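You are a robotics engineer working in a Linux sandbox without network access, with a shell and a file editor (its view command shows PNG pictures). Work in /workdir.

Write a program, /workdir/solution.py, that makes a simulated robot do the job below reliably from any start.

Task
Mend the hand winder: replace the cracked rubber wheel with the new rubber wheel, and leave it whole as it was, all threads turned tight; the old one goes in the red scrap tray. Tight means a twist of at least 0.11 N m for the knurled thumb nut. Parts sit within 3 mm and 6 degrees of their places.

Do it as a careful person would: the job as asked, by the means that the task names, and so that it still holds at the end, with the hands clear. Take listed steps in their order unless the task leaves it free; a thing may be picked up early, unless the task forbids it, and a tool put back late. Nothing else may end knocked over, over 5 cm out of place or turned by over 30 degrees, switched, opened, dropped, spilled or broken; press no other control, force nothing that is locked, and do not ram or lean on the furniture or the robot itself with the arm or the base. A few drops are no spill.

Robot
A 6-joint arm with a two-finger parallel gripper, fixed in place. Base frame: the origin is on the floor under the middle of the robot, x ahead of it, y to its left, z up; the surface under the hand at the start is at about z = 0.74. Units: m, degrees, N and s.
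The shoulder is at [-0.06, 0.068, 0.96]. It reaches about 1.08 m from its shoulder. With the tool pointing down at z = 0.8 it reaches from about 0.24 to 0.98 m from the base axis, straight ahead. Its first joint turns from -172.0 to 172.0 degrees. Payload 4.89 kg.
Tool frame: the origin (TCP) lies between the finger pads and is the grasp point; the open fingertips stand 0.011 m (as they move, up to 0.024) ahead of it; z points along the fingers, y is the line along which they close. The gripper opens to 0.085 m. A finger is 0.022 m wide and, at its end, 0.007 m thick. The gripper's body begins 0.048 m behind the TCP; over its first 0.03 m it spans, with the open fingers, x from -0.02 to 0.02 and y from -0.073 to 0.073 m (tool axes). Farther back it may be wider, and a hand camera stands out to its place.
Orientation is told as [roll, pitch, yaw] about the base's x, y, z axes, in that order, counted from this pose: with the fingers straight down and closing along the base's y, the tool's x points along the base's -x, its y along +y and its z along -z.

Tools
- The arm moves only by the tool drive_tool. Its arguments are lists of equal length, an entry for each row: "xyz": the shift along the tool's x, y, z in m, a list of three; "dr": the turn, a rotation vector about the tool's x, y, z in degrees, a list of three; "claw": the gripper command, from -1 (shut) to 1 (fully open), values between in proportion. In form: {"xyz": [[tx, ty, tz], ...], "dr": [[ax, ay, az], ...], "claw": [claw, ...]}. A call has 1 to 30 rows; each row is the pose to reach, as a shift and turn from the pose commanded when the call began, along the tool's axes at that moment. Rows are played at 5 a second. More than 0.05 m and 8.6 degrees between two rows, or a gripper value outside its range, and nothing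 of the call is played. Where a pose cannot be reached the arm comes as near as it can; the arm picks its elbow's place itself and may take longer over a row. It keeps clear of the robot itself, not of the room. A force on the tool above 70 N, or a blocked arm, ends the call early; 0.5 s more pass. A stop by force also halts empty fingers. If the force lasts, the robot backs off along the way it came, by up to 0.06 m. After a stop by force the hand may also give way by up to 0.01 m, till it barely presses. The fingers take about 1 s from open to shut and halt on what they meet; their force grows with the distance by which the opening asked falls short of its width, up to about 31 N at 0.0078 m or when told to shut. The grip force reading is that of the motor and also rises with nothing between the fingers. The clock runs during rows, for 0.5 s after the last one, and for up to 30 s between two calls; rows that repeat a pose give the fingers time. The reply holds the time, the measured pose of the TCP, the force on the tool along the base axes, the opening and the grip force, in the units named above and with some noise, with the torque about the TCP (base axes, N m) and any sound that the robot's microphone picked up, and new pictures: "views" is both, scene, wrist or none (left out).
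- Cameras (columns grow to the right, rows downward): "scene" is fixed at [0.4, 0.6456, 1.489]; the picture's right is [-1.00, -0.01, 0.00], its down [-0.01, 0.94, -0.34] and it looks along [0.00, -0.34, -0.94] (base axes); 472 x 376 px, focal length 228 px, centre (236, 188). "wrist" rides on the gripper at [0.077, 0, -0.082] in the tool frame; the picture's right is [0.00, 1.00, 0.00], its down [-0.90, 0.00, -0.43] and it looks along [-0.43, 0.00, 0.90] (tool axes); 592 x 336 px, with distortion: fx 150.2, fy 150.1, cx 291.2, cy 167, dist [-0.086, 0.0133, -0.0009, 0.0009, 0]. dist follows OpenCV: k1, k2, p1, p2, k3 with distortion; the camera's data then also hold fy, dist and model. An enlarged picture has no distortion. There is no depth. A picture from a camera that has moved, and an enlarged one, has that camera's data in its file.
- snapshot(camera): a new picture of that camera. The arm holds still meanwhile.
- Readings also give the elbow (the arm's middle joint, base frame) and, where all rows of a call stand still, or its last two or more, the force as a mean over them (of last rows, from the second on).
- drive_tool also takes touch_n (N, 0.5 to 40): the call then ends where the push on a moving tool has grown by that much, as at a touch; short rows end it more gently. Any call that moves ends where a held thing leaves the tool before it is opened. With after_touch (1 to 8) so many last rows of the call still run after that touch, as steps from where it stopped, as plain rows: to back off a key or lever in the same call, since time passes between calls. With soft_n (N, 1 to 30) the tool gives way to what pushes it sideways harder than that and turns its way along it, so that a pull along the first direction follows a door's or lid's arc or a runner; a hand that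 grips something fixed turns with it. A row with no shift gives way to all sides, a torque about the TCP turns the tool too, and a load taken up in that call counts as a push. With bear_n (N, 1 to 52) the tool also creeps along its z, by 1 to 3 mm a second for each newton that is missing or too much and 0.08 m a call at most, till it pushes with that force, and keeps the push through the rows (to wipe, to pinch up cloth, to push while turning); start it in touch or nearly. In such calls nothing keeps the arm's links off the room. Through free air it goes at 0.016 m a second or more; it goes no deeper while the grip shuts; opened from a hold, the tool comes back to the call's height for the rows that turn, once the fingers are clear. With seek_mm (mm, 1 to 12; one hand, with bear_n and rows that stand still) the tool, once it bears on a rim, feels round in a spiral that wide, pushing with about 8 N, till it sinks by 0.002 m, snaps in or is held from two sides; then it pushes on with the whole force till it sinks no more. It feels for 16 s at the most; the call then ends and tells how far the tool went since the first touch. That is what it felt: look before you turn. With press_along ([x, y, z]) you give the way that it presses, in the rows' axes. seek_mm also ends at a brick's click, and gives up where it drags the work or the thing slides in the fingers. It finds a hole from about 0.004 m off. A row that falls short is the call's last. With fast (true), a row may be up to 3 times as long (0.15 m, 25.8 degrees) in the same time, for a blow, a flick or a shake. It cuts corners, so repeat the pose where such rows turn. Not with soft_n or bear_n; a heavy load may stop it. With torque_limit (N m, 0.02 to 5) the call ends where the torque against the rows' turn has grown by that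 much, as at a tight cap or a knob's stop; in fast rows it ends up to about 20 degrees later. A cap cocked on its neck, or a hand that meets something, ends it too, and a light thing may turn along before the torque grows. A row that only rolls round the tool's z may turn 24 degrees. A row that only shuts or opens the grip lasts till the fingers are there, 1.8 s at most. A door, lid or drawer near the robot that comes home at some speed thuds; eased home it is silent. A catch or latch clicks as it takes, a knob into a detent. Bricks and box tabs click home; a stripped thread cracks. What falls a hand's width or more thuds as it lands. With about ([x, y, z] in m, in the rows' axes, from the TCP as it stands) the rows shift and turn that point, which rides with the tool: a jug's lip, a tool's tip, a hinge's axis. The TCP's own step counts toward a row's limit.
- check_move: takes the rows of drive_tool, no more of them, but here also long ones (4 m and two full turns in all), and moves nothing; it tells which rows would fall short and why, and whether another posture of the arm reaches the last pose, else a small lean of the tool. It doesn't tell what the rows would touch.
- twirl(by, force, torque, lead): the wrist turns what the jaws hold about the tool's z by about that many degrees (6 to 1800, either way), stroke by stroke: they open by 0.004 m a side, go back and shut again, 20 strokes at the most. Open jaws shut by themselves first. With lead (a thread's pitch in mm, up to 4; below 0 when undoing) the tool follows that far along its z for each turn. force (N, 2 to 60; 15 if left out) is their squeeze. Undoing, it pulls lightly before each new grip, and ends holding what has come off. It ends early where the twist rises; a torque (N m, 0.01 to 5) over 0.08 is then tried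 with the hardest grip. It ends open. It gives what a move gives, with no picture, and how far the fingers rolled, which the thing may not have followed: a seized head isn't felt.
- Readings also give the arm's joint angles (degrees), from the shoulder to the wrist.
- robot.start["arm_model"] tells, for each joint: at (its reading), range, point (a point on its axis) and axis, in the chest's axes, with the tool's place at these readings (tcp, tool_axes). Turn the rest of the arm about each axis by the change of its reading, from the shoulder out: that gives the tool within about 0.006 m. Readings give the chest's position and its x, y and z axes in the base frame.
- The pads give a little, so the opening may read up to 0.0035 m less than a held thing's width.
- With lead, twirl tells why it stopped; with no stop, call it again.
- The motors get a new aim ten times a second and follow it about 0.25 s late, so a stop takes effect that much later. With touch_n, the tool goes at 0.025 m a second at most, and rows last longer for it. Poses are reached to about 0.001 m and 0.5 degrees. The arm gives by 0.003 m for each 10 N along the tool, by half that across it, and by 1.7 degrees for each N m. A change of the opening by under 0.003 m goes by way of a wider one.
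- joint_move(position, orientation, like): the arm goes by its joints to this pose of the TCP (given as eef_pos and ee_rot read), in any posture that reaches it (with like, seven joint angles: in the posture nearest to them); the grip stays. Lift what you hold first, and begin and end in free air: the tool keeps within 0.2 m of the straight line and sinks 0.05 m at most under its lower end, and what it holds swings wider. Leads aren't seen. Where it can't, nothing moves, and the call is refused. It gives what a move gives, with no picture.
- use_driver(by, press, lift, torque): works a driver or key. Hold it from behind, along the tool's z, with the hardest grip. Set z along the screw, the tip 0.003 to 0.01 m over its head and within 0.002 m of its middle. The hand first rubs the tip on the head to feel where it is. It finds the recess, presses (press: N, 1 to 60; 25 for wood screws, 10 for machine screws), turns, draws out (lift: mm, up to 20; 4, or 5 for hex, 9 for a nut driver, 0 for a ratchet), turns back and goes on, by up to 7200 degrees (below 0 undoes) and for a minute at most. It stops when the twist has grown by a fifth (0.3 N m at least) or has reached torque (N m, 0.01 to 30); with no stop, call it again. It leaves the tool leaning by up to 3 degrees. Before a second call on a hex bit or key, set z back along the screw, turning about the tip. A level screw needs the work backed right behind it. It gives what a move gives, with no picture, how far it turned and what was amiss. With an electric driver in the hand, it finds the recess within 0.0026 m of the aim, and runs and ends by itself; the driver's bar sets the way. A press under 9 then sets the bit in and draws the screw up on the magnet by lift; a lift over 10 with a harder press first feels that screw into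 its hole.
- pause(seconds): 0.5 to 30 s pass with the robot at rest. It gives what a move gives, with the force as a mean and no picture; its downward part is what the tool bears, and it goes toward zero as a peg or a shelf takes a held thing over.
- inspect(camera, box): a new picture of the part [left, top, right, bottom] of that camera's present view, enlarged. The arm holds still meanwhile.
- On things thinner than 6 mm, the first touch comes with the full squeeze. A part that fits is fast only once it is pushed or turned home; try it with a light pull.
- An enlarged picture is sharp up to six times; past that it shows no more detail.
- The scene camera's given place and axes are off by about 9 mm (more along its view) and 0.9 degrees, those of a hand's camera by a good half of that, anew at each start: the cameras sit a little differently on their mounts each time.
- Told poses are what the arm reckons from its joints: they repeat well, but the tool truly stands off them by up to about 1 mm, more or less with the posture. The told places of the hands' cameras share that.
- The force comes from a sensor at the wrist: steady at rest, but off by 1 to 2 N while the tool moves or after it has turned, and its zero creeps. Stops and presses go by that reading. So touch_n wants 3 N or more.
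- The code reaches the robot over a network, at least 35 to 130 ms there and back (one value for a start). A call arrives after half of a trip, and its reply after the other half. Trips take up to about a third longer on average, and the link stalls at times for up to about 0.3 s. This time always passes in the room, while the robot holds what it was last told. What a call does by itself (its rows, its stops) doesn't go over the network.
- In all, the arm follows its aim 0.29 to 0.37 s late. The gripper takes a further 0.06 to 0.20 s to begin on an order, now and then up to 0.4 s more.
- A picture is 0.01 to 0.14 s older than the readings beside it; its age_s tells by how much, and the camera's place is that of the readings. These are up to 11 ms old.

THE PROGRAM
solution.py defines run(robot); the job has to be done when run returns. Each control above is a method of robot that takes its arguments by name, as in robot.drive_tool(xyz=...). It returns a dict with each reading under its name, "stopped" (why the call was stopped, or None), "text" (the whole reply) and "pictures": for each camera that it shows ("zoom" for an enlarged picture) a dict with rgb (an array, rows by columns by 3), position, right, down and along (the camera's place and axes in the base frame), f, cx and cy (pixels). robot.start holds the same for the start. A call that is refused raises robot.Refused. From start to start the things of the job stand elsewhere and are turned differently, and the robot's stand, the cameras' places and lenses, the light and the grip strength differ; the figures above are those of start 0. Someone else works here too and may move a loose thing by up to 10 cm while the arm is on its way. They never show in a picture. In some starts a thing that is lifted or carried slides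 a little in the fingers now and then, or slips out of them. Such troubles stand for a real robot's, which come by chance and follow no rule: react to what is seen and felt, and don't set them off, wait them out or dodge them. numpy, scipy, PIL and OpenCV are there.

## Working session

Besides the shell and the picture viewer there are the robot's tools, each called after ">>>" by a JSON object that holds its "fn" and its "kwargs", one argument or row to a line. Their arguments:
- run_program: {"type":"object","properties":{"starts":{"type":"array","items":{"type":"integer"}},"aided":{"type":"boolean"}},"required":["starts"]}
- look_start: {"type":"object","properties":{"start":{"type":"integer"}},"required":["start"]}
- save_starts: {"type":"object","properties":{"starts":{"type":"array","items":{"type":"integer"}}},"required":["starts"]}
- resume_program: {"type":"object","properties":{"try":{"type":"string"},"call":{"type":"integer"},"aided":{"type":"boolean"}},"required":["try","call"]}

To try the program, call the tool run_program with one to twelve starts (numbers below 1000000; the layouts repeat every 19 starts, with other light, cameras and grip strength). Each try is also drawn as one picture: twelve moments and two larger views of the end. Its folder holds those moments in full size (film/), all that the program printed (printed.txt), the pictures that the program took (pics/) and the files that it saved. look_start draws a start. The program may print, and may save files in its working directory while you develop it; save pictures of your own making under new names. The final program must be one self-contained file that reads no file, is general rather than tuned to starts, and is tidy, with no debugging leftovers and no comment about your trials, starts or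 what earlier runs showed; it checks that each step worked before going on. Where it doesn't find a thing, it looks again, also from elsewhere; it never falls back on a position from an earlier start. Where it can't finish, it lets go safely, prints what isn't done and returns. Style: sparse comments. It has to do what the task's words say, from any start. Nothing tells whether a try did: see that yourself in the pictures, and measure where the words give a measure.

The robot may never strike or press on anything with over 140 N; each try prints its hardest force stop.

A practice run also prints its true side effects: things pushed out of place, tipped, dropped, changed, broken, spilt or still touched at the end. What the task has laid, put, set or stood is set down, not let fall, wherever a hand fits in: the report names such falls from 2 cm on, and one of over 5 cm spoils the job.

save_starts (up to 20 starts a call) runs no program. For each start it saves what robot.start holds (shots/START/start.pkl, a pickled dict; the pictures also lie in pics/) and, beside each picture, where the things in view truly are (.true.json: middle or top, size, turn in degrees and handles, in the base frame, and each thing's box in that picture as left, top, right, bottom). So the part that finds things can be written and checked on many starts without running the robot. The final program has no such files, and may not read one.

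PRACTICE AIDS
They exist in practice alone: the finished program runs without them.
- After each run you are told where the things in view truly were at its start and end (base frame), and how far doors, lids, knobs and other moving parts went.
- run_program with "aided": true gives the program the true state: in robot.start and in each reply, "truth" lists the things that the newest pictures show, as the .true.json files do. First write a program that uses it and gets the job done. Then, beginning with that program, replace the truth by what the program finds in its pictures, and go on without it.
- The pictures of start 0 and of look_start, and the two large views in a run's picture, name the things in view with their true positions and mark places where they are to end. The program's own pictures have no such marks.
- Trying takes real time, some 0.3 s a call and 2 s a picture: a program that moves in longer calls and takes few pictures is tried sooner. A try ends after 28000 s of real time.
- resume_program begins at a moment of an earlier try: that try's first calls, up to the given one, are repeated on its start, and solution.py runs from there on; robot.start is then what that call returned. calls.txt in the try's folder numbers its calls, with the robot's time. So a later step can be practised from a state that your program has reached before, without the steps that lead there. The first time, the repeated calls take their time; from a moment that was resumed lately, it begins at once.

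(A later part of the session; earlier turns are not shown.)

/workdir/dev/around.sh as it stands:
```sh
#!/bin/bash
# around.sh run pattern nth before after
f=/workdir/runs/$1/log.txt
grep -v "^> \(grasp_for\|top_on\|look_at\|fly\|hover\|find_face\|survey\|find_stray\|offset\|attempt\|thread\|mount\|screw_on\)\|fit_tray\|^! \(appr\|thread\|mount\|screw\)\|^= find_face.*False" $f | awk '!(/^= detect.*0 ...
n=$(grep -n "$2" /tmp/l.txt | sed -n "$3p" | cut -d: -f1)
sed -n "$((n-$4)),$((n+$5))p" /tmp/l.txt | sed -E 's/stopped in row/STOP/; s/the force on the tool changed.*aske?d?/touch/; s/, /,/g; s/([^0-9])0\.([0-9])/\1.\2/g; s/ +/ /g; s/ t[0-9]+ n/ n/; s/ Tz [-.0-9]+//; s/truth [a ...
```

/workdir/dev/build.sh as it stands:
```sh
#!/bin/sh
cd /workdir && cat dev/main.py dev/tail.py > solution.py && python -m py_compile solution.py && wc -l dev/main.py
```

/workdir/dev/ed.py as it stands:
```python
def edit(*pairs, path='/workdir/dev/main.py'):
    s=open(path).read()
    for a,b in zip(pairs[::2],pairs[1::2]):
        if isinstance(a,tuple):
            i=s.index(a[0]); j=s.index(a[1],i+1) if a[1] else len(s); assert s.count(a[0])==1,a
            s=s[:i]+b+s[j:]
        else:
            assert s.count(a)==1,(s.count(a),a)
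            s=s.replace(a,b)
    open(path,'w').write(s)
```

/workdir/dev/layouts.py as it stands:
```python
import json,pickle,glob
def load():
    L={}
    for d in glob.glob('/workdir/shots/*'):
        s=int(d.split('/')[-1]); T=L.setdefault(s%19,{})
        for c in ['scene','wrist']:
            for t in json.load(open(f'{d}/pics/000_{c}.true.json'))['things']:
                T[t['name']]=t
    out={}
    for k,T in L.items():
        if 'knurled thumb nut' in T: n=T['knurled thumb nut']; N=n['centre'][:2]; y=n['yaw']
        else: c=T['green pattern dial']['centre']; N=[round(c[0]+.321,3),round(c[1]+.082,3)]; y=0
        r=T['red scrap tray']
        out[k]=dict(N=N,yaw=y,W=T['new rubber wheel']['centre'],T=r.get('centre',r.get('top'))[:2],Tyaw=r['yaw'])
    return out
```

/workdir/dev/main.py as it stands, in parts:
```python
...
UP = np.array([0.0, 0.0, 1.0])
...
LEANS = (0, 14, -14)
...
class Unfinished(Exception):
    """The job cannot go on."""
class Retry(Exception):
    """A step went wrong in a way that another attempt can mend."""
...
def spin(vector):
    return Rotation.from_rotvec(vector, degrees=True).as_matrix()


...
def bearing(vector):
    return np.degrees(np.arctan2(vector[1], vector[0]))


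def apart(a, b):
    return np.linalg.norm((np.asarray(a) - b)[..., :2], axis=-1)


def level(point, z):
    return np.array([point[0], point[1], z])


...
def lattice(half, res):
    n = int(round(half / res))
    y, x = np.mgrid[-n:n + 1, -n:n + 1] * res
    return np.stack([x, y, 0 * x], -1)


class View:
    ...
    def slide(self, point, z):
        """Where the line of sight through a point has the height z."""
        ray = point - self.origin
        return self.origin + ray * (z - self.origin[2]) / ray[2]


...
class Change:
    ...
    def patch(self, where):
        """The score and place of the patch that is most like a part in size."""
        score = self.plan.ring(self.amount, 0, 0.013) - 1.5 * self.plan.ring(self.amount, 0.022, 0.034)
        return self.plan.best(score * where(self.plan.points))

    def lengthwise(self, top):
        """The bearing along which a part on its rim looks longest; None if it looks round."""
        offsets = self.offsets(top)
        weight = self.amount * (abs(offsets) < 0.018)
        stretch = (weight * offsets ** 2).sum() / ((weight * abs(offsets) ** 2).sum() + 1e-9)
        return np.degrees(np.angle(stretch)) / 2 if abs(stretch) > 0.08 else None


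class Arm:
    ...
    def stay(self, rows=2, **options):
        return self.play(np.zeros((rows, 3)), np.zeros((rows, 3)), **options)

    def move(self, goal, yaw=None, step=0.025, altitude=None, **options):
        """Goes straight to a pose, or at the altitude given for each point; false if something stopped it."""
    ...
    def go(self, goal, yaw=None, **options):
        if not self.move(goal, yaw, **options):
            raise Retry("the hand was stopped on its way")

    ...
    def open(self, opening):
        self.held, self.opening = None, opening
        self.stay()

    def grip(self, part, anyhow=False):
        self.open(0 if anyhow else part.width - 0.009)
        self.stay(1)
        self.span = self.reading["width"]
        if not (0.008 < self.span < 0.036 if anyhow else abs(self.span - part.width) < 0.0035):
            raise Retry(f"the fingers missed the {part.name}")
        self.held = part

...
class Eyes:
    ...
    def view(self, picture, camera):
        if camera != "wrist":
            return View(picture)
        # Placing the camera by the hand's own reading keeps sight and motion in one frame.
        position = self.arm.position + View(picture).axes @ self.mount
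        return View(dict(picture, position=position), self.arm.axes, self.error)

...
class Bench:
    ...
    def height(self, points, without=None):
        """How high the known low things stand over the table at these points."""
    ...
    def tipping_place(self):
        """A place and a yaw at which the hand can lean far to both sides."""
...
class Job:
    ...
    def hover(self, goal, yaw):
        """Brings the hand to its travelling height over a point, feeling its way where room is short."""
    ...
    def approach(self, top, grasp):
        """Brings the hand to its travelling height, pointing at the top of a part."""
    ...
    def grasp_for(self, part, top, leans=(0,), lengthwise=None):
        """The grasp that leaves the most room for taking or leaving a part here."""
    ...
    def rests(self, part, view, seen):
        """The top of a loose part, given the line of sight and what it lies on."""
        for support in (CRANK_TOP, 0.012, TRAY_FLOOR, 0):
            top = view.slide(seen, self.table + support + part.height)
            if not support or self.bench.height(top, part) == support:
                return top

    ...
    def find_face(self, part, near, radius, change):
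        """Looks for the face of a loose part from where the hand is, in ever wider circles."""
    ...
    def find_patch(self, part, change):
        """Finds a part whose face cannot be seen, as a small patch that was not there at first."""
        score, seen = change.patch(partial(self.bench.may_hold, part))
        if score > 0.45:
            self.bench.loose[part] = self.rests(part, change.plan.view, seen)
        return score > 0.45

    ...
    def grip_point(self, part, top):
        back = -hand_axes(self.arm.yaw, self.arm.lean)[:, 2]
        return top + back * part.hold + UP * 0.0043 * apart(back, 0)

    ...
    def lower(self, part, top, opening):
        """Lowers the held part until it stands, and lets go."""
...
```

```bash
cd /workdir && python dev/drops.py 020; for s in 63 81 50 53 69; do echo == $s; grep "^= patch\|^fresh" runs/020_start$s/log.txt | grep "patch" | tail -2; done; echo; bash dev/around.sh 020_start63 "truth red scrap" 2 14 6; echo; bash dev/around.sh 020_start69 "DROP cracked" 1 3 50 | grep -v "^fresh\|^> surv\|^> change"
```

```text
44 bob#123 10,-47,152>18,-22,18 T180 | new#192 -23,-31,152>-35,-59,12 T25 | new#207 -35,-59,70>-36,-61,12 T24 | new#225 -1,0,92>-8,-49,24 T153 | new#269 -28,-264,115>-3,-321,6 T180 | thu#349 26,-40,92>123,-125,13 T90 right 2
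48 thu#114 1,-96,56>-1,-55,10 T31 | cra#146 1,-0,93>0,0,23 T0 | cra#159 133,-135,117>119,-120,10 T0 | new#202 -53,-21,100>-67,-36,35 T0 | thu#265 -6,-95,55>-6,-95,7 T0 | thu#283 -1,-27,93>-1,-65,7 T0 right 0
50 thu#111 116,-89,54>89,-66,7 T0 | bob#129 81,-80,59>188,312,13 T90 right 0
53 thu#109 -59,-101,55>-58,-98,7 T0 | cra#143 48,-66,66>21,-82,14 T143 right 0
63 thu#110 124,-81,40>124,-81,7 T0 | bob#129 -25,-31,153>-101,-143,12 T90 | cra#152 0,-0,81>0,0,23 T0 | new#181 -27,-27,152>3,-166,19 T90 | new#222 -19,-260,115>-45,-212,19 T129 | new#257 1,-1,91>-15,-36,27 T90 right 1
65 bob#124 -60,-96,117>-58,-93,6 T0 | cra#142 132,-133,117>97,-136,19 T90 | cra#214 78,-218,57>102,-217,6 T0 | bob#319 -58,-93,121>-44,-92,6 T0 | bob#334 -45,-91,121>-36,-84,6 T0 | thu#365 -0,-55,89>-3,-91,7 T0 right 1
67 thu#103 0,-96,55>1,-64,7 T0 | cra#135 30,-31,102>64,-78,6 T0 | cra#161 131,-135,56>97,-138,10 T180 | new#206 1,-1,92>18,-73,16 T56 | bob#265 -26,-50,89>-39,-78,6 T0 | thu#299 -0,-65,75>2,-64,7 T0 right 0
69 thu#107 116,-89,55>86,-66,7 T0 | bob#127 120,-116,115>114,-112,6 T0 | cra#144 8,-54,152>12,-151,19 T90 | *cra#405 78,-133,59>-9,-167,19 T90 right 6
77 thu#108 -68,-96,55>-68,-96,7 T0 | bob#171 -1,-0,92>196,-126,13 T90 | bob#255 84,-132,120>129,-150,6 T180 | bob#271 128,-149,56>128,-150,6 T180 | bob#290 128,-149,55>126,-151,6 T180 | bob#329 17,-55,85>34,-102,22 T180 right 2
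81 bob#127 -113,-96,30>-113,-96,6 T0 | cra#148 -16,-135,42>-16,-135,10 T0 | new#189 -21,-47,152>43,-12,27 T90 right 0
== 63
= patch() -> (0.3826, [0.3954, 0.4746, 0.7498])
= patch() -> (0.411, [0.4164, 0.5899, 0.7498])
== 81
= patch() -> (0.3476, [0.5378, 0.6117, 0.75])
== 50
= patch() -> (0.2909, [0.9456, 0.1429, 0.7493])
== 53
= patch() -> (0.3724, [0.5586, 0.6357, 0.75])
== 69
= patch() -> (0.4644, [0.6641, 0.0296, 0.7498])
= patch() -> (0.4431, [0.6633, 0.0297, 0.7498])

> set_right(new wheel)
> change(new wheel)
 #212 n2 [.3827,.5309,1.0798] [.1,.1,90.3] F [-.8,-1.0,1.1] w .085 
 #213 n2 [.3827,.5309,1.0798] [.1,.1,90.3] F [-.4,-1.3,1.0] w .085 
= lengthwise([.4358,.4502,.7558]) -> -49.31
= grasp_for(new wheel,[.4358,.4502,.7558],(0,14,-14),-49.31) -> (139.1,0,.037)
 #215 n2 [.3827,.5309,1.0798] [.1,.1,90.3] F [-.9,-.9,1.2] w .0374 
> approach([.4358,.4502,.7558],(139.1,0,.037))
 #216 n8 [.4358,.4503,1.08] [-.2,.0,139.0] F [-.7,-.1,.2] w .0374 
 #217 n11 [.4363,.4499,.8517] [-.1,.1,139.0] F [-.6,.1,1.1] w .0374 
 #218 n22 [.4358,.4505,.7691] [-.1,.0,139.0] F [.2,.4,-.5] w .0374 {4} 
 #219 n2 [.4358,.4505,.7696] [-.1,.0,139.0] F [.0,.6,1.1] w .0148 
 eel [.438,.451,.759] tilt 90 yaw -41.0
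 eel [.462,.496,.75] tilt 0 yaw -13.0
 ray [.459,.493,.752] tilt 0 yaw 49.0
 #220 n1 [.4358,.4505,.7696] [-.1,.0,139.0] F [.2,.6,1.0] w .0148 
 eel [.461,.496,.75] tilt 0 yaw -13.0
= tipping_place() -> ([.4145,.3565,.7398],15.15)
 #221 n4 [.4353,.4503,.7994] [.0,.1,139.0] F [-.1,.5,-3.0] w .0148 
 eel [.437,.45,.789] tilt 90 yaw -41.0
 eel [.461,.496,.78] tilt 0 yaw -13.0

 eel [.767,-.183,.812] tilt 1 yaw -90.0
= grasp_for(cracked wheel,[.6605,-.199,.7558]) -> (90.9,0,.044)
> approach([.6605,-.199,.7558],(90.9,0,.044))
DROP cracked wheel
 #144 n6 [.7134,-.1915,.8919] [-.2,-.2,90.8] F [.3,.0,-.2] w .0425 the held thing left the tool ['thud']
 eel [.616,-.196,.759] tilt 90 yaw 58.0
 ray [.653,-.198,.752] tilt 0 yaw 11.0
! hover([.6605,-.199,.9088],90.9) Retry('the cracked wheel left the fingers')
! scrap(cracked wheel) Retry('the cracked wheel left the fingers')
> recover(cracked wheel)
 #145 n2 [.7136,-.1914,.8911] [.1,.1,90.8] F [.4,-.4,-.2] w .0403 
> search(cracked wheel,[.7134,-.1915,.7518])
 #146 n2 [.7136,-.1915,.8911] [.1,.1,90.8] F [.6,.3,-.1] w .0851 
 #147 n8 [.7145,-.1911,1.0797] [.1,.1,90.8] F [.2,-.2,-.7] w .0851 
 #148 n13 [.6705,-.1581,1.0797] [-.2,-.1,1.2] F [-3.1,1.1,-4.2] w .0851 
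> find_patch(cracked wheel)
= patch() -> (.8288,[.6151,-.1982,.7498])
= find_patch(cracked wheel) -> True
> scrap(cracked wheel)
> pick_up(cracked wheel)
= grasp_for(cracked wheel,[.6148,-.1976,.7558],(0,14,-14)) -> (-80.61,0,.044)
 #160 n2 [.6707,-.1582,1.0792] [.1,.2,1.2] F [-3.0,1.7,-3.9] w .0445 
> approach([.6148,-.1976,.7558],(-80.61,0,.044))
 #161 n12 [.615,-.1982,1.08] [-.2,.2,-80.8] F [-6.3,2.7,-7.2] w .0445 
 #162 n11 [.6149,-.1975,.8518] [-.1,-.1,-80.8] F [-7.0,2.3,-6.5] w .0445 
= detect(view163,cracked wheel,[.6148,-.1976,.7558],.045,.0004) -> (.2535,[.6224,-.1687,.7558])
= look_at(cracked wheel) -> False
> search(cracked wheel,[.6148,-.1976,.7558])
 #164 n2 [.6148,-.1974,.8519] [-.1,-.1,-80.8] F [-6.7,2.2,-6.8] w .0851 
 #165 n9 [.6146,-.1975,1.0802] [.0,-.1,-80.8] F [-6.8,2.5,-7.2] w .0851 
 #166 n12 [.6701,-.1589,1.0795] [-.1,.1,.9] F [-3.6,1.0,-3.5] w .0851 
> find_patch(cracked wheel)
= patch() -> (.8417,[.6157,-.1966,.7498])
= find_patch(cracked wheel) -> True
> set_right(cracked wheel)
 #178 n2 [.67,-.159,1.0795] [-.1,.1,.9] F [-3.6,1.2,-3.4] w .0851 
 #179 n2 [.6708,-.1583,1.0795] [-.1,.1,.9] F [-3.7,1.5,-3.7] w .0851 
= lengthwise([.6153,-.1961,.7558]) -> 68.92
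= grasp_for(cracked wheel,[.6153,-.1961,.7558],(0,14,-14),68.92) -> (-83.45,0,.044)
 #181 n2 [.6707,-.1583,1.0796] [-.1,.1,.9] F [-4.0,1.3,-3.9] w .0439 
> approach([.6153,-.1961,.7558],(-83.45,0,.044))
 #182 n13 [.6153,-.196,1.0793] [.0,.4,-83.3] F [-6.3,2.5,-7.4] w .0439 
 #183 n11 [.6158,-.1961,.8519] [.2,.1,-83.3] F [-6.8,2.6,-6.8] w .0439 
 #184 n22 [.6153,-.1969,.7696] [-.3,-.2,-83.3] F [.1,.1,.0] w .0439 {4} 
 #185 n2 [.6145,-.1962,.7698] [-.4,.0,-83.3] F [-2.9,.9,2.5] w .0148 
 eel [.616,-.201,.759] tilt 90 yaw 96.0
 ray [.662,-.2,.752] tilt 0 yaw 6.0
 #186 n1 [.6145,-.1962,.7698] [-.4,.0,-83.3] F [-3.3,.6,2.7] w .0148 
= tipping_place() -> ([.5269,-.1639,.7398],85.66)
 #187 n4 [.6151,-.1964,.7993] [.2,-.1,-83.3] F [.2,-.2,-1.1] w .0148 
 eel [.617,-.201,.789] tilt 90 yaw 97.0
```

```bash
cd /workdir && grep -h " n1 " runs/01[3-9]*/log.txt runs/020*/log.txt | grep -o " w 0.0[0-9]*" | sort | uniq -c | awk '$3<0.0345{printf "%s:%s ", $3,$1}'; echo; bash dev/around.sh 020_start65 "set_right(new wheel) Retry('the hand\|hover.*the hand was stopped" 1 14 0;  bash dev/around.sh 020_start77 "DROP bobbin" 5 0 150 | grep -v "^fresh\|^> surv\|^> change\|^ #.*w [.0-9]* $\|^> appr" | head -60
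```

```text
0.0:17 0.0029:1 0.0116:1 0.0144:1 0.0147:1 0.0148:6 0.0152:2 0.0153:1 0.0156:1 0.0157:2 0.016:1 0.0168:1 0.0209:2 0.0212:1 0.0216:1 0.024:1 0.0243:3 0.0244:4 0.0245:5 0.0248:90 0.0249:18 0.025:6 0.0252:1 0.0255:2 0.0256:2 0.0259:226 0.026:365 0.0261:57 0.0262:10 0.0263:109 0.0264:235 0.0265:226 0.0268:1 0.0276:1 0.0281:4 0.0295:21 0.0296:10 0.0297:9 0.0299:18 0.03:83 0.0301:30 0.0304:3 0.031:1 0.0313:1 0.0317:2 
> change(new wheel)
 #260 n2 [.1031,.6784,.8523] [-.2,-.3,121.5] F [-.6,.1,-.7] w .0851 
 #261 n9 [.1034,.6784,1.0805] [.1,.0,121.5] F [-.9,-.1,-1.0] w .0851 
 #262 n5 [.1781,.6254,1.08] [.3,-.2,106.3] F [-.8,.0,.1] w .0851 
 #263 n5 [.2525,.5722,1.0807] [-.1,-.1,91.2] F [-.5,-.5,.4] w .0851 
= detect(view266,new wheel,[.1026,.6785,.7522],.125,.0006) -> (.9289,[.0459,.7356,.7522])
fresh [.0459,.7356,.7522] .7044
= find_face(new wheel,[.1026,.6785,.7522],.3) -> True
= grasp_for(new wheel,[.0459,.7356,.7522],(0,14,-14)) -> (126.1,-14,.044)
 #267 n2 [.2523,.5724,1.0806] [-.1,-.1,91.2] F [-.4,-.9,.2] w .0444 
> approach([.0459,.7356,.7522],(126.1,-14,.044))
 #268 n6 [.1646,.6331,1.0805] [.0,-.1,108.5] F [-.1,-.6,-.1] w .0444 
 #269 n6 [.076,.6941,1.0797] [-.1,.3,125.9] F [-.3,-.3,-.6] w .0444 
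 #270 n11 [.0775,.6938,.9208] [.3,.0,126.0] F [2.1,-.1,-.1] w .0444 {8} STOP 8: touch 
! hover([.0765,.6936,.9609],126.1) Retry('the hand was stopped on its way')
DROP bobbin
 #329 n13 [.6615,-.3512,.8246] [.4,-.1,90.4] F [2.6,.6,-.3] w .0429 the held thing left the tool 
 bin [.615,-.368,.762] tilt 180 yaw 71.0
! hover([.717,-.333,.7403],90.5) Retry('the bobbin left the fingers')
> recover(bobbin)
> search(bobbin,[.6615,-.3512,.752])
= detect(view337,bobbin,[.6615,-.3512,.752],.125,.0006) -> (.904,[.6183,-.3701,.752])
= find_face(bobbin,[.6615,-.3512,.752],.3) -> True
> pick_up(bobbin)
= grasp_for(bobbin,[.6183,-.3701,.752],(0,14,-14)) -> (-58.54,0,.032)
= detect(view341,bobbin,[.6183,-.3701,.752],.045,.0004) -> (.7929,[.619,-.3735,.752])
= look_at(bobbin) -> True
 #342 n18 [.6187,-.3717,.7797] [-.1,-.2,-58.6] F [.3,-.1,1.4] w .0316 {5} STOP 17: touch 
! pick_up(bobbin) Retry('the fingers met something over the bobbin')
> recover(bobbin)
> pick_up(bobbin)
= grasp_for(bobbin,[.6182,-.372,.756],(0,14,-14)) -> (-37.68,14,.039)
 #348 n3 [.637,-.3865,.8527] [.1,14.0,-37.7] F [.3,-.8,-.3] w .0389 {8} 
= detect(view349,bobbin,[.6182,-.372,.756],.045,.0004) -> (.9157,[.6171,-.3684,.756])
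= look_at(bobbin) -> True
= grasp_for(bobbin,[.6175,-.3687,.752],(0,14,-14)) -> (-16.47,0,.032)
= detect(view355,bobbin,[.6175,-.3687,.752],.045,.0004) -> (.789,[.6222,-.3693,.752])
= look_at(bobbin) -> True
 #356 n18 [.6202,-.3688,.7783] [.2,.1,-16.7] F [.0,.3,.2] w .0316 {5} STOP 17: touch 
! pick_up(bobbin) Retry('the fingers met something over the bobbin')
> recover(bobbin)
 bin [.616,-.367,.762] tilt 180 yaw 71.0
> pick_up(bobbin)
= grasp_for(bobbin,[.6205,-.3689,.756],(0,14,-14)) -> (-19.34,14,.039)
 #362 n3 [.6433,-.3774,.8526] [-.5,13.9,-19.3] F [.0,-.5,.7] w .0389 {8} 
= detect(view363,bobbin,[.6205,-.3689,.756],.045,.0004) -> (.8897,[.6175,-.3676,.756])
= look_at(bobbin) -> True
 #364 n19 [.622,-.3692,.7688] [-.1,14.3,-19.2] F [-.1,-.1,.2] w .0389 {5} STOP 19: touch 
 bin [.615,-.369,.762] tilt 180 yaw 70.0
 eel [.605,-.364,.75] tilt 0 yaw -101.0
! pick_up(bobbin) Retry('the fingers missed the bobbin')
> recover(bobbin)
> pick_up(bobbin)
= grasp_for(bobbin,[.618,-.3678,.752],(0,14,-14)) -> (-193.4,0,.032)
= detect(view373,bobbin,[.618,-.3678,.752],.045,.0004) -> (.4118,[.5956,-.3874,.752])
= look_at(bobbin) -> False
> search(bobbin,[.618,-.3678,.752])
= detect(view380,bobbin,[.618,-.3678,.752],.125,.0006) -> (.9047,[.6181,-.3715,.752])
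= find_face(bobbin,[.618,-.3678,.752],.3) -> True
> set_right(bobbin)
= grasp_for(bobbin,[.6181,-.3715,.752],(0,14,-14),None) -> (-193.6,0,.032)
 #388 n12 [.6181,-.3724,.805] [.1,-.1,166.4] F [.5,-.3,-.3] w .0324 {4} 
 #389 n11 [.6185,-.3721,.7794] [.1,-.1,166.4] F [-.1,.1,1.3] w .0324 {4} STOP 9: touch 
 bin [.615,-.371,.762] tilt 179 yaw 70.0
 eel [.605,-.365,.75] tilt 0 yaw -100.0
 bin [.615,-.372,.762] tilt 179 yaw 70.0
 ray [.602,-.362,.752] tilt 0 yaw 154.0
= tipping_place() -> ([.497,-.473,.7403],-2.257)
 bin [.614,-.372,.782] tilt 179 yaw 70.0
 bin [.492,-.473,.777] tilt 179 yaw 70.0
 bin [.496,-.478,.777] tilt 179 yaw 166.0
 bin [.501,-.474,.777] tilt 179 yaw -98.0
> lower(bobbin,[.497,-.473,.752],.041)
 #396 n6 [.4967,-.473,.7731] [-.1,.0,-2.3] F [-.5,-.1,.3] w .0248 {4} 
 bin [.501,-.474,.755] tilt 179 yaw -99.0
```

```bash
cd /workdir && python - <<'E'
import sys; sys.path.insert(0,'dev')
from ed import edit
edit(
("    def grip(self, part, anyhow=False):","    def twist"),'''    def grip(self, part, anyhow=False):
        """Grips a part by its rim or, if allowed, by its faces; the span shows that nothing else is caught."""
        self.open(0 if anyhow else part.width - 0.009)
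        self.stay(1)
        self.span = self.reading["width"]
        sizes, slack = ((part.width, part.height), 0.006) if anyhow else ((part.width,), 0.0035)
        if not any(size - slack < self.span < size + 0.0022 for size in sizes):
            raise Retry(f"the fingers missed the {part.name}")
        self.held = part

''',
"""    def free(self):
""",'''    def roomiest(self, part, top):
        """The point over a part, near its middle, that keeps a finger's breadth from the things beside it."""
        around = top + lattice(0.03, 0.0015).reshape(-1, 3)
        beside = around[self.height(around, part) > top[2] - part.height + 0.005 - self.table]
        aims = around[apart(around, top) < 0.009]
        gap = apart(aims[:, None], beside).min(1, initial=0.015)
        return aims[(gap - 0.3 * apart(aims, top)).argmax()]

    def free(self):
''',
"from scipy.spatial import cKDTree\n","",
"""                best, self.bench.loose[part] = score, top
""","""                best, self.bench.loose[part], self.sightings[part] = score, top, (view, top)
""",
("    def find_patch(self, part, change):","    def search"),'''    def find_patch(self, part, change, least):
        """Finds a part whose face cannot be seen, as a small patch that was not there at first."""
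        if change is None:
            return False
        score, seen = change.patch(partial(self.bench.may_hold, part))
        if score > least:
            self.bench.loose[part] = self.rests(part, change.plan.view, seen)
        return score > least

''',
"""        change = None if self.spare is None else self.change(part)
        if self.find_face(part, near, 0.3, change) or (change and self.find_patch(part, change)):
""","""        self.sightings.pop(part, None)
        change = None if self.spare is None else self.change(part)
        if self.find_face(part, near, 0.3, change) or self.find_patch(part, change, 0.5):
""",
"""        raise Unfinished(f"the {part.name} was not found")

    def find_spare""","""        if not self.find_patch(part, change, 0.3):
            raise Unfinished(f"the {part.name} was not found")

    def find_spare""",
"""        self.bench.loose[part] = self.rests(part, view, seen)
        return True

    # Handling""",'''        top = self.rests(part, view, seen)
        # A part may lie on something unknown; the line of sight from above then tells its height.
        if part in self.sightings:
            above, point = self.sightings[part]
            heights = np.r_[top[2], self.table + part.height + np.arange(0, 0.03, 0.001)][:, None]
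            misses = apart(view.slide(seen, heights), above.slide(point, heights))
            if misses[0] > 0.0035 and misses.min() < 0.0012:
                top = view.slide(seen, heights[misses.argmin()])
        self.bench.loose[part] = top
        return True

    # Handling''',
"""        self.blocked = []
""","""        self.blocked, self.sightings = [], {}
""",
"""        arm.open(opening)
        self.bench.loose[part] = top
""","""        arm.open(opening)
        self.bench.loose[part] = top
        self.sightings.pop(part, None)
""",
("        arm, top = self.arm, self.bench.loose[part]\n","        for _ in range(5):\n            if self.look_at"),'''        arm, top = self.arm, self.bench.loose[part]
        aim = self.bench.roomiest(part, top)
        grasp = self.grasp_for(part, aim, LEANS, self.change(part).lengthwise(top))
        arm.open(grasp.opening)
        self.blocked.append((top, grasp))
        self.approach(aim, grasp)
        arm.move(self.grip_point(part, aim), step=0.004, touch_n=4)
        arm.grip(part, anyhow=True)
        del self.bench.loose[part]
        spot, yaw = self.bench.tipping_place()
        turn = np.copysign(90, bearing(spot - arm.base) - yaw) if arm.span < 0.018 else 0
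        aside = spin(UP * (yaw + turn - grasp.yaw)) @ (aim - top)
        top, opening = spot + UP * part.height, part.width + 0.016
        self.hover(top + aside, yaw + turn)
        self.lower(part, top + aside, opening)
        if turn:
            self.hover(top, yaw)
        arm.go(top + UP * 0.025, step=0.005, touch_n=5)
''',
"""        if arm.held or self.bench is None or part in self.bench.loose:
            return
        if part in self.mounted:
            self.mounted.remove(part)
        if apart(lost, self.spindle) < 0.02:
""","""        if arm.held or self.spare is None:
            return
        if part in self.mounted:
            self.mounted.remove(part)
        if apart(lost, self.spindle) < 0.02:
""",
)
E
sh dev/build.sh; grep -n "def recover" -A22 dev/main.py
```

```text
1213 dev/main.py
1150:    def recover(self, part):
1151-        """Gets the hand clear after a mishap and finds out where the part now is."""
1152-        arm = self.arm
1153-        lost = level(self.spindle if part in self.mounted and self.bench else arm.position, self.table + part.height)
1154-        if not arm.held or part in self.mounted:
1155-            arm.open(part.width + 0.01)
1156-        self.rise()
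1157-        if arm.held or self.spare is None:
1158-            return
1159-        if part in self.mounted:
1160-            self.mounted.remove(part)
1161-        if apart(lost, self.spindle) < 0.02:
1162-            self.hover_at_spindle()
1163-            if self.top_on_spindle(part) is not None:
1164-                self.mounted.append(part)
1165-                return
1166-        self.search(part, lost)
1167-
1168-    def attempt(self, step, part):
1169-        for count in range(10):
1170-            try:
1171-                if count:
1172-                    self.recover(part)
```

```bash
cd /workdir && python - <<'E'
import sys; sys.path.insert(0,'dev')
from ed import edit
edit("""        lost = level(self.spindle if part in self.mounted and self.bench else arm.position, self.table + part.height)
        if not arm.held""","""        lost = arm.position
        if not arm.held""",
"""            self.mounted.remove(part)
        if apart(lost, self.spindle) < 0.02:
""","""            self.mounted.remove(part)
            lost = self.spindle
        lost = self.bench.loose.get(part, lost)
        if apart(lost, self.spindle) < 0.02:
""")
E
sh dev/build.sh
```

```text
1215 dev/main.py
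```

>>> {"fn": "run_program", "kwargs": {
  "starts": [63,81,69,53,77,62,45,47,49,51],
  "aided": true
}}

```text
start 63: the program ran to its end; ended at 1016 s after 650 calls; force stops 0; side effects: none; picture: runs/021_start63/film.png
truly, at the start (base frame, m): new rubber wheel middle [0.28, 0.614, 0.748], turned -86.0 degrees; brass bobbin middle [0.434, 0.617, 0.775], turned 0.0 degrees; knurled thumb nut middle [0.434, 0.617, 0.788], turned 0.0 degrees; cracked rubber wheel middle [0.434, 0.617, 0.763], turned 0.0 degrees; red scrap tray top [0.445, 0.491, 0.744], turned -122.0 degrees; green pattern dial middle [0.113, 0.535, 0.896], turned to -60.0 degrees (shut -60.0, open 60.0); blue spares tray middle [0.269, 0.482, 0.748], turned 0.0 degrees; red scrap tray middle [0.445, 0.491, 0.752], turned 58.0 degrees; winder crank middle [0.366, 0.617, 0.764], turned to 0.0 degrees (shut 0.0, open 360.0); winder reel middle [0.5, 0.631, 0.779], turned 180.0 degrees
truly, at the end (base frame, m): knurled thumb nut middle [0.434, 0.617, 0.789], turned -98.0 degrees; cracked rubber wheel middle [0.449, 0.491, 0.75], turned 62.0 degrees; red scrap tray top [0.446, 0.488, 0.744], turned -118.0 degrees; green pattern dial middle [0.113, 0.535, 0.896], turned to -60.0 degrees (shut -60.0, open 60.0); winder crank middle [0.366, 0.617, 0.764], turned to -0.1 degrees (shut 0.0, open 360.0); winder reel middle [0.5, 0.631, 0.779], turned 180.0 degrees; red scrap tray middle [0.446, 0.488, 0.752], turned 62.0 degrees; blue spares tray middle [0.269, 0.482, 0.748], turned 0.0 degrees; winder leaflet middle [0.383, 0.793, 0.873], turned -4.0 degrees; cream lifter lever middle [-0.012, 0.576, 0.893], turned to 0.0 degrees (shut 0.0, open 55.0)
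truly, parts that move: green pattern dial turns from -60 (shut) to 60 (open) degrees: -60 at the start, -60 to -60 on the way, -60 at the end; winder crank turns from 0 (shut) to 360 (open) degrees: 0 at the start, -0.1 to 0 on the way, -0.1 at the end; cream lifter lever turns from 0 (shut) to 55 (open) degrees: 0 at the start, 0 to 0 on the way, 0 at the end
Trying again: the thumb nut left the fingers.
Trying again: the bobbin left the fingers.
Trying again: the bobbin left the fingers.
Trying again: the cracked wheel left the fingers.
Trying again: the cracked wheel left the fingers.
Trying again: the fingers missed the cracked wheel.
Trying again: the fingers missed the cracked wheel.
Trying again: the fingers missed the cracked wheel.
Trying again: the fingers missed the cracked wheel.
Trying again: the cracked wheel left the fingers.
The winder is mended.

start 81: the program ran to its end; ended at 448 s after 364 calls; force stops 0; side effects: none; picture: runs/021_start81/film.png
truly, at the start (base frame, m): new rubber wheel middle [0.292, 0.522, 0.75], turned 115.0 degrees; knurled thumb nut middle [0.484, 0.617, 0.788], turned 0.0 degrees; red scrap tray top [0.465, 0.48, 0.744], turned -126.0 degrees; green pattern dial middle [0.163, 0.535, 0.896], turned to -60.0 degrees (shut -60.0, open 60.0); cream lifter lever middle [0.038, 0.576, 0.893], turned to 0.0 degrees (shut 0.0, open 55.0); blue spares tray middle [0.267, 0.509, 0.748], turned 8.0 degrees
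truly, at the end (base frame, m): new rubber wheel middle [0.57, 0.66, 0.756], turned 147.0 degrees; brass bobbin middle [0.372, 0.521, 0.746], turned -1.0 degrees; knurled thumb nut middle [0.58, 0.521, 0.747], turned 97.0 degrees; cracked rubber wheel middle [0.468, 0.482, 0.75], turned -27.0 degrees; red scrap tray top [0.465, 0.48, 0.744], turned -126.0 degrees; green pattern dial middle [0.163, 0.535, 0.896], turned to -60.0 degrees (shut -60.0, open 60.0); winder crank middle [0.416, 0.617, 0.764], turned to 0.2 degrees (shut 0.0, open 360.0); winder reel middle [0.55, 0.631, 0.779], turned -180.0 degrees; red scrap tray middle [0.465, 0.48, 0.752], turned 54.0 degrees; winder leaflet middle [0.441, 0.788, 0.873], turned -7.0 degrees; blue spares tray middle [0.268, 0.509, 0.748], turned 9.0 degrees
truly, parts that move: green pattern dial turns from -60 (shut) to 60 (open) degrees: -60 at the start, -60 to -60 on the way, -60 at the end; cream lifter lever turns from 0 (shut) to 55 (open) degrees: 0 at the start, 0 to 0 on the way, 0 at the end; winder crank turns from 0 (shut) to 360 (open) degrees: 0 at the start, 0 to 0.2 on the way, 0.2 at the end; red trip lever slides from 0 (shut) to 36 (open) mm: 0 at the start, 0 to 0 on the way, 0 at the end
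Trying again: the bobbin left the fingers.
Trying again: the cracked wheel left the fingers.
Trying again: the new wheel left the fingers.
Stopped: the new wheel was not found. Not done: fit the new wheel, refit the bobbin, turn the thumb nut tight, check the scrap tray.

start 69: the program ran to its end; ended at 651 s after 355 calls; force stops 0; side effects: none; picture: runs/021_start69/film.png
truly, at the start (base frame, m): new rubber wheel middle [0.629, 0.114, 0.746], turned 91.0 degrees; knurled thumb nut middle [0.767, -0.184, 0.788], turned -90.0 degrees; red scrap tray top [0.654, -0.198, 0.744], turned -170.0 degrees; green pattern dial middle [0.685, 0.138, 0.896], turned to -60.0 degrees (shut -60.0, open 60.0); red scrap tray middle [0.654, -0.198, 0.752], turned 10.0 degrees; blue spares tray middle [0.632, -0.018, 0.748], turned -90.0 degrees; winder crank middle [0.767, -0.116, 0.764], turned to 0.0 degrees (shut 0.0, open 360.0); winder reel middle [0.781, -0.249, 0.779], turned 90.0 degrees
truly, at the end (base frame, m): new rubber wheel middle [0.767, -0.184, 0.763], turned 3.0 degrees; brass bobbin middle [0.736, -0.217, 0.758], turned -151.0 degrees; knurled thumb nut middle [0.703, -0.27, 0.747], turned 7.0 degrees; cracked rubber wheel middle [0.655, -0.199, 0.75], turned -88.0 degrees; red scrap tray top [0.65, -0.198, 0.744], turned -171.0 degrees; winder reel middle [0.781, -0.249, 0.779], turned 90.0 degrees; winder leaflet middle [0.946, -0.163, 0.873], turned -87.0 degrees; winder crank middle [0.767, -0.116, 0.764], turned to 0.0 degrees (shut 0.0, open 360.0); red scrap tray middle [0.65, -0.198, 0.752], turned 9.0 degrees; green pattern dial middle [0.685, 0.138, 0.896], turned to -60.0 degrees (shut -60.0, open 60.0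); blue spares tray middle [0.632, -0.018, 0.748], turned -90.0 degrees
truly, parts that move: green pattern dial turns from -60 (shut) to 60 (open) degrees: -60 at the start, -60 to -60 on the way, -60 at the end; winder crank turns from 0 (shut) to 360 (open) degrees: 0 at the start, 0 to 0 on the way, 0 at the end; cream lifter lever turns from 0 (shut) to 55 (open) degrees: 0 at the start, 0 to 0 on the way, 0 at the end; red trip lever slides from 0 (shut) to 36 (open) mm: 0 at the start, 0 to 0 on the way, 0 at the end
Trying again: the thumb nut left the fingers.
Trying again: the cracked wheel left the fingers.
Trying again: the new wheel left the fingers.
Trying again: the bobbin left the fingers.
Trying again: the fingers met something over the bobbin.
Trying again: the fingers met something over the bobbin.
Trying again: the fingers met something over the bobbin.
Trying again: the fingers met something over the bobbin.
Trying again: the fingers met something over the bobbin.
Trying again: the fingers met something over the bobbin.
Trying again: the fingers met something over the bobbin.
Trying again: the fingers met something over the bobbin.
Trying again: the fingers met something over the bobbin.
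Stopped: it failed too often. Not done: refit the bobbin, turn the thumb nut tight, check the scrap tray.

start 53: the program ran to its end; ended at 494 s after 469 calls; force stops 0; side effects: none; picture: runs/021_start53/film.png
truly, at the start (base frame, m): new rubber wheel middle [0.533, 0.639, 0.746], turned 126.0 degrees; brass bobbin middle [0.534, 0.717, 0.775], turned 0.0 degrees; knurled thumb nut middle [0.534, 0.717, 0.788], turned 0.0 degrees; cracked rubber wheel middle [0.534, 0.717, 0.763], turned 0.0 degrees; red scrap tray top [0.664, 0.582, 0.744], turned 180.0 degrees
truly, at the end (base frame, m): new rubber wheel middle [0.533, 0.639, 0.746], turned 126.0 degrees; brass bobbin middle [0.559, 0.581, 0.746], turned 0.0 degrees; knurled thumb nut middle [0.474, 0.617, 0.747], turned 96.0 degrees; cracked rubber wheel middle [0.565, 0.645, 0.755], turned 64.0 degrees; red scrap tray top [0.664, 0.582, 0.744], turned 180.0 degrees; green pattern dial middle [0.213, 0.635, 0.896], turned to -60.0 degrees (shut -60.0, open 60.0); winder crank middle [0.466, 0.717, 0.764], turned to -0.0 degrees (shut 0.0, open 360.0); winder reel middle [0.6, 0.731, 0.779], turned -180.0 degrees; winder leaflet middle [0.488, 0.885, 0.873], turned -2.0 degrees; blue spares tray middle [0.369, 0.582, 0.748], turned 0.0 degrees; red scrap tray middle [0.664, 0.582, 0.752], turned 0.0 degrees
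truly, parts that move: winder crank turns from 0 (shut) to 360 (open) degrees: 0 at the start, 0 to 0 on the way, -0 at the end; green pattern dial turns from -60 (shut) to 60 (open) degrees: -60 at the start, -60 to -60 on the way, -60 at the end; cream lifter lever turns from 0 (shut) to 55 (open) degrees: 0 at the start, 0 to 0 on the way, 0 at the end
Trying again: the thumb nut left the fingers.
Trying again: the cracked wheel left the fingers.
Trying again: the cracked wheel left the fingers.
Trying again: the hand was stopped on its way.
Trying again: the hand was stopped on its way.
Trying again: the hand was stopped on its way.
Trying again: the hand was stopped on its way.
Stopped: the cracked wheel was not found. Not done: put the cracked wheel in the scrap tray, fit the new wheel, refit the bobbin, turn the thumb nut tight, check the scrap tray.

start 77: the program ran to its end; ended at 576 s after 314 calls; force stops 0; side effects: none; picture: runs/021_start77/film.png
truly, at the start (base frame, m): knurled thumb nut middle [0.717, -0.334, 0.788], turned -90.0 degrees; red scrap tray top [0.602, -0.361, 0.744], turned -26.0 degrees
truly, at the end (base frame, m): new rubber wheel middle [0.717, -0.334, 0.763], turned 132.0 degrees; brass bobbin middle [0.69, -0.357, 0.758], turned -116.0 degrees; knurled thumb nut middle [0.622, -0.265, 0.747], turned -36.0 degrees; cracked rubber wheel middle [0.605, -0.363, 0.75], turned -100.0 degrees; red scrap tray top [0.602, -0.361, 0.744], turned -26.0 degrees; winder reel middle [0.731, -0.399, 0.779], turned 90.0 degrees; winder crank middle [0.717, -0.266, 0.764], turned to 0.0 degrees (shut 0.0, open 360.0); winder leaflet middle [0.912, -0.291, 0.873], turned -86.0 degrees; red scrap tray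 middle [0.602, -0.361, 0.752], turned 154.0 degrees; green pattern dial middle [0.635, -0.012, 0.896], turned to -60.0 degrees (shut -60.0, open 60.0); blue spares tray middle [0.582, -0.168, 0.748], turned -90.0 degrees
truly, parts that move: green pattern dial turns from -60 (shut) to 60 (open) degrees: -60 at the start, -60 to -60 on the way, -60 at the end; winder crank turns from 0 (shut) to 360 (open) degrees: 0 at the start, 0 to 0 on the way, 0 at the end; cream lifter lever turns from 0 (shut) to 55 (open) degrees: 0 at the start, 0 to 0 on the way, 0 at the end
Trying again: the thumb nut left the fingers.
Trying again: the bobbin left the fingers.
Trying again: the bobbin left the fingers.
Trying again: the fingers met something over the bobbin.
Trying again: the fingers met something over the bobbin.
Trying again: the fingers met something over the bobbin.
Trying again: the fingers met something over the bobbin.
Trying again: the fingers met something over the bobbin.
Trying again: the fingers met something over the bobbin.
Trying again: the fingers met something over the bobbin.
Trying again: the fingers met something over the bobbin.
Trying again: the fingers met something over the bobbin.
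Stopped: it failed too often. Not done: refit the bobbin, turn the thumb nut tight, check the scrap tray.

start 62: the program ran to its end; ended at 793 s after 492 calls; force stops 0; side effects: none; picture: runs/021_start62/film.png
truly, at the start (base frame, m): red scrap tray top [0.465, 0.48, 0.744], turned -126.0 degrees; red trip lever middle [-0.056, 0.633, 0.872], slid to 0.0 (shut 0.0, open 0.036); green pattern dial middle [0.163, 0.535, 0.896], turned to -60.0 degrees (shut -60.0, open 60.0); blue spares tray middle [0.268, 0.509, 0.748], turned 8.0 degrees
truly, at the end (base frame, m): new rubber wheel middle [0.484, 0.617, 0.763], turned 81.0 degrees; brass bobbin middle [0.484, 0.617, 0.775], turned -58.0 degrees; knurled thumb nut middle [0.484, 0.617, 0.789], turned -168.0 degrees; cracked rubber wheel middle [0.467, 0.482, 0.75], turned -27.0 degrees; red scrap tray top [0.465, 0.479, 0.744], turned -127.0 degrees; green pattern dial middle [0.163, 0.535, 0.896], turned to -60.0 degrees (shut -60.0, open 60.0); winder crank middle [0.416, 0.617, 0.764], turned to 0.0 degrees (shut 0.0, open 360.0); winder reel middle [0.55, 0.631, 0.779], turned 180.0 degrees; red scrap tray middle [0.465, 0.479, 0.752], turned 53.0 degrees; winder leaflet middle [0.442, 0.788, 0.873], turned -8.0 degrees; blue spares tray middle [0.268, 0.509, 0.748], turned 8.0 degrees; cream lifter lever middle [0.038, 0.576, 0.893], turned to 0.0 degrees (shut 0.0, open 55.0)
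truly, parts that move: red trip lever slides from 0 (shut) to 36 (open) mm: 0 at the start, 0 to 0 on the way, 0 at the end; green pattern dial turns from -60 (shut) to 60 (open) degrees: -60 at the start, -60 to -60 on the way, -60 at the end; winder crank turns from 0 (shut) to 360 (open) degrees: 0 at the start, 0 to 0 on the way, 0 at the end; cream lifter lever turns from 0 (shut) to 55 (open) degrees: 0 at the start, 0 to 0 on the way, 0 at the end
Trying again: the thumb nut left the fingers.
Trying again: the bobbin left the fingers.
Trying again: the new wheel left the fingers.
Trying again: the bobbin left the fingers.
Trying again: the bobbin left the fingers.
Trying again: the bobbin left the fingers.
The winder is mended.

start 45: the program ran to its end; ended at 1076 s after 852 calls; force stops 0; side effects: none; picture: runs/021_start45/film.png
truly, at the start (base frame, m): new rubber wheel middle [0.531, 0.499, 0.746], turned 31.0 degrees; brass bobbin middle [0.534, 0.667, 0.775], turned 0.0 degrees; knurled thumb nut middle [0.534, 0.667, 0.788], turned 0.0 degrees; cracked rubber wheel middle [0.534, 0.667, 0.763], turned 0.0 degrees; red scrap tray top [0.664, 0.532, 0.744], turned 180.0 degrees
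truly, at the end (base frame, m): knurled thumb nut middle [0.534, 0.667, 0.789], turned -32.0 degrees; cracked rubber wheel middle [0.665, 0.532, 0.75], turned -7.0 degrees; red scrap tray top [0.663, 0.532, 0.744], turned -180.0 degrees; green pattern dial middle [0.213, 0.585, 0.896], turned to -60.0 degrees (shut -60.0, open 60.0); winder crank middle [0.466, 0.667, 0.764], turned to -2.1 degrees (shut 0.0, open 360.0); winder reel middle [0.6, 0.681, 0.779], turned -180.0 degrees; blue spares tray middle [0.369, 0.532, 0.748], turned 0.0 degrees; winder leaflet middle [0.562, 0.847, 0.873], turned 3.0 degrees; red scrap tray middle [0.663, 0.532, 0.752], turned 0.0 degrees; cream lifter lever middle [0.088, 0.626, 0.893], turned to 0.0 degrees (shut 0.0, open 55.0)
truly, parts that move: green pattern dial turns from -60 (shut) to 60 (open) degrees: -60 at the start, -60 to -60 on the way, -60 at the end; winder crank turns from 0 (shut) to 360 (open) degrees: 0 at the start, -2.4 to 0.4 on the way, -2.1 at the end; cream lifter lever turns from 0 (shut) to 55 (open) degrees: 0 at the start, 0 to 0 on the way, 0 at the end
Trying again: the cracked wheel left the fingers.
Trying again: the cracked wheel left the fingers.
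Trying again: the bobbin left the fingers.
Trying again: the bobbin left the fingers.
Trying again: the thumb nut left the fingers.
Trying again: the thumb nut left the fingers.
The winder is mended.

start 47: the program ran to its end; ended at 892 s after 595 calls; force stops 0; side effects: none; picture: runs/021_start47/film.png
truly, at the start (base frame, m): new rubber wheel middle [0.496, 0.521, 0.746], turned 162.0 degrees; brass bobbin middle [0.484, 0.717, 0.775], turned 0.0 degrees; knurled thumb nut middle [0.484, 0.717, 0.788], turned 0.0 degrees; cracked rubber wheel middle [0.484, 0.717, 0.763], turned 0.0 degrees; red scrap tray top [0.614, 0.582, 0.744], turned 180.0 degrees
truly, at the end (base frame, m): knurled thumb nut middle [0.484, 0.717, 0.789], turned 148.0 degrees; cracked rubber wheel middle [0.618, 0.583, 0.75], turned -123.0 degrees; red scrap tray top [0.613, 0.582, 0.744], turned -180.0 degrees; green pattern dial middle [0.163, 0.635, 0.896], turned to -60.0 degrees (shut -60.0, open 60.0); winder crank middle [0.416, 0.717, 0.764], turned to 0.0 degrees (shut 0.0, open 360.0); winder reel middle [0.55, 0.731, 0.779], turned -180.0 degrees; winder leaflet middle [0.426, 0.883, 0.873], turned -5.0 degrees; blue spares tray middle [0.319, 0.582, 0.748], turned 0.0 degrees; red scrap tray middle [0.613, 0.582, 0.752], turned 0.0 degrees; cream lifter lever middle [0.038, 0.676, 0.893], turned to 0.0 degrees (shut 0.0, open 55.0)
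truly, parts that move: green pattern dial turns from -60 (shut) to 60 (open) degrees: -60 at the start, -60 to -60 on the way, -60 at the end; winder crank turns from 0 (shut) to 360 (open) degrees: 0 at the start, 0 to 0 on the way, 0 at the end; cream lifter lever turns from 0 (shut) to 55 (open) degrees: 0 at the start, 0 to 0 on the way, 0 at the end
Trying again: the cracked wheel left the fingers.
Trying again: the thumb nut left the fingers.
Trying again: the thumb nut left the fingers.
Trying again: the fingers missed the thumb nut.
Trying again: the thumb nut left the fingers.
Trying again: the thumb nut left the fingers.
Trying again: the thumb nut left the fingers.
The winder is mended.

start 49: the program ran to its end; ended at 883 s after 528 calls; force stops 0; side effects: none; picture: runs/021_start49/film.png
truly, at the start (base frame, m): new rubber wheel middle [0.435, 0.43, 0.746], turned -95.0 degrees; brass bobbin middle [0.484, 0.617, 0.775], turned 0.0 degrees; knurled thumb nut middle [0.484, 0.617, 0.788], turned 0.0 degrees; cracked rubber wheel middle [0.484, 0.617, 0.763], turned 0.0 degrees; red scrap tray top [0.614, 0.482, 0.744], turned 180.0 degrees; red scrap tray middle [0.614, 0.482, 0.752], turned 0.0 degrees
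truly, at the end (base frame, m): knurled thumb nut middle [0.484, 0.617, 0.789], turned -170.0 degrees; cracked rubber wheel middle [0.616, 0.485, 0.75], turned 78.0 degrees; red scrap tray top [0.614, 0.482, 0.744], turned 180.0 degrees; green pattern dial middle [0.163, 0.535, 0.896], turned to -60.0 degrees (shut -60.0, open 60.0); winder crank middle [0.416, 0.617, 0.764], turned to 0.3 degrees (shut 0.0, open 360.0); winder reel middle [0.55, 0.631, 0.779], turned -180.0 degrees; winder leaflet middle [0.482, 0.779, 0.873], turned 0.0 degrees; blue spares tray middle [0.319, 0.482, 0.748], turned 0.0 degrees; red scrap tray middle [0.614, 0.482, 0.752], turned 0.0 degrees; cream lifter lever middle [0.038, 0.576, 0.893], turned to 0.0 degrees (shut 0.0, open 55.0)
truly, parts that move: green pattern dial turns from -60 (shut) to 60 (open) degrees: -60 at the start, -60 to -60 on the way, -60 at the end; winder crank turns from 0 (shut) to 360 (open) degrees: 0 at the start, 0 to 0.3 on the way, 0.3 at the end; cream lifter lever turns from 0 (shut) to 55 (open) degrees: 0 at the start, 0 to 0 on the way, 0 at the end
Trying again: the thumb nut left the fingers.
Trying again: the new wheel left the fingers.
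Trying again: the fingers missed the bobbin.
Trying again: the bobbin left the fingers.
Trying again: the thumb nut left the fingers.
Trying again: the thumb nut left the fingers.
Trying again: the thumb nut left the fingers.
The winder is mended.

start 51: the program ran to its end; ended at 887 s after 529 calls; force stops 0; side effects: none; picture: runs/021_start51/film.png
truly, at the start (base frame, m): new rubber wheel middle [0.404, 0.392, 0.746], turned -110.0 degrees; knurled thumb nut middle [0.584, 0.667, 0.788], turned 0.0 degrees; red scrap tray top [0.714, 0.532, 0.744], turned 180.0 degrees; green pattern dial middle [0.263, 0.585, 0.896], turned to -60.0 degrees (shut -60.0, open 60.0); cream lifter lever middle [0.138, 0.626, 0.893], turned to 0.0 degrees (shut 0.0, open 55.0); blue spares tray middle [0.419, 0.532, 0.748], turned 0.0 degrees; winder crank middle [0.516, 0.667, 0.764], turned to 0.0 degrees (shut 0.0, open 360.0)
truly, at the end (base frame, m): knurled thumb nut middle [0.584, 0.667, 0.789], turned 95.0 degrees; cracked rubber wheel middle [0.717, 0.532, 0.75], turned -79.0 degrees; red scrap tray top [0.714, 0.532, 0.744], turned 180.0 degrees; green pattern dial middle [0.263, 0.585, 0.896], turned to -60.0 degrees (shut -60.0, open 60.0); winder crank middle [0.516, 0.667, 0.764], turned to 0.0 degrees (shut 0.0, open 360.0); winder reel middle [0.65, 0.681, 0.779], turned 180.0 degrees; blue spares tray middle [0.419, 0.532, 0.748], turned 0.0 degrees; winder leaflet middle [0.538, 0.859, 0.873], turned -1.0 degrees; red scrap tray middle [0.714, 0.532, 0.752], turned 0.0 degrees; cream lifter lever middle [0.138, 0.626, 0.893], turned to 0.0 degrees (shut 0.0, open 55.0)
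truly, parts that move: green pattern dial turns from -60 (shut) to 60 (open) degrees: -60 at the start, -60 to -60 on the way, -60 at the end; cream lifter lever turns from 0 (shut) to 55 (open) degrees: 0 at the start, 0 to 0 on the way, 0 at the end; winder crank turns from 0 (shut) to 360 (open) degrees: 0 at the start, 0 to 0 on the way, 0 at the end
Trying again: the thumb nut left the fingers.
Trying again: the bobbin left the fingers.
Trying again: the bobbin left the fingers.
Trying again: the thumb nut left the fingers.
Trying again: the thumb nut left the fingers.
Trying again: the thumb nut left the fingers.
The winder is mended.
```

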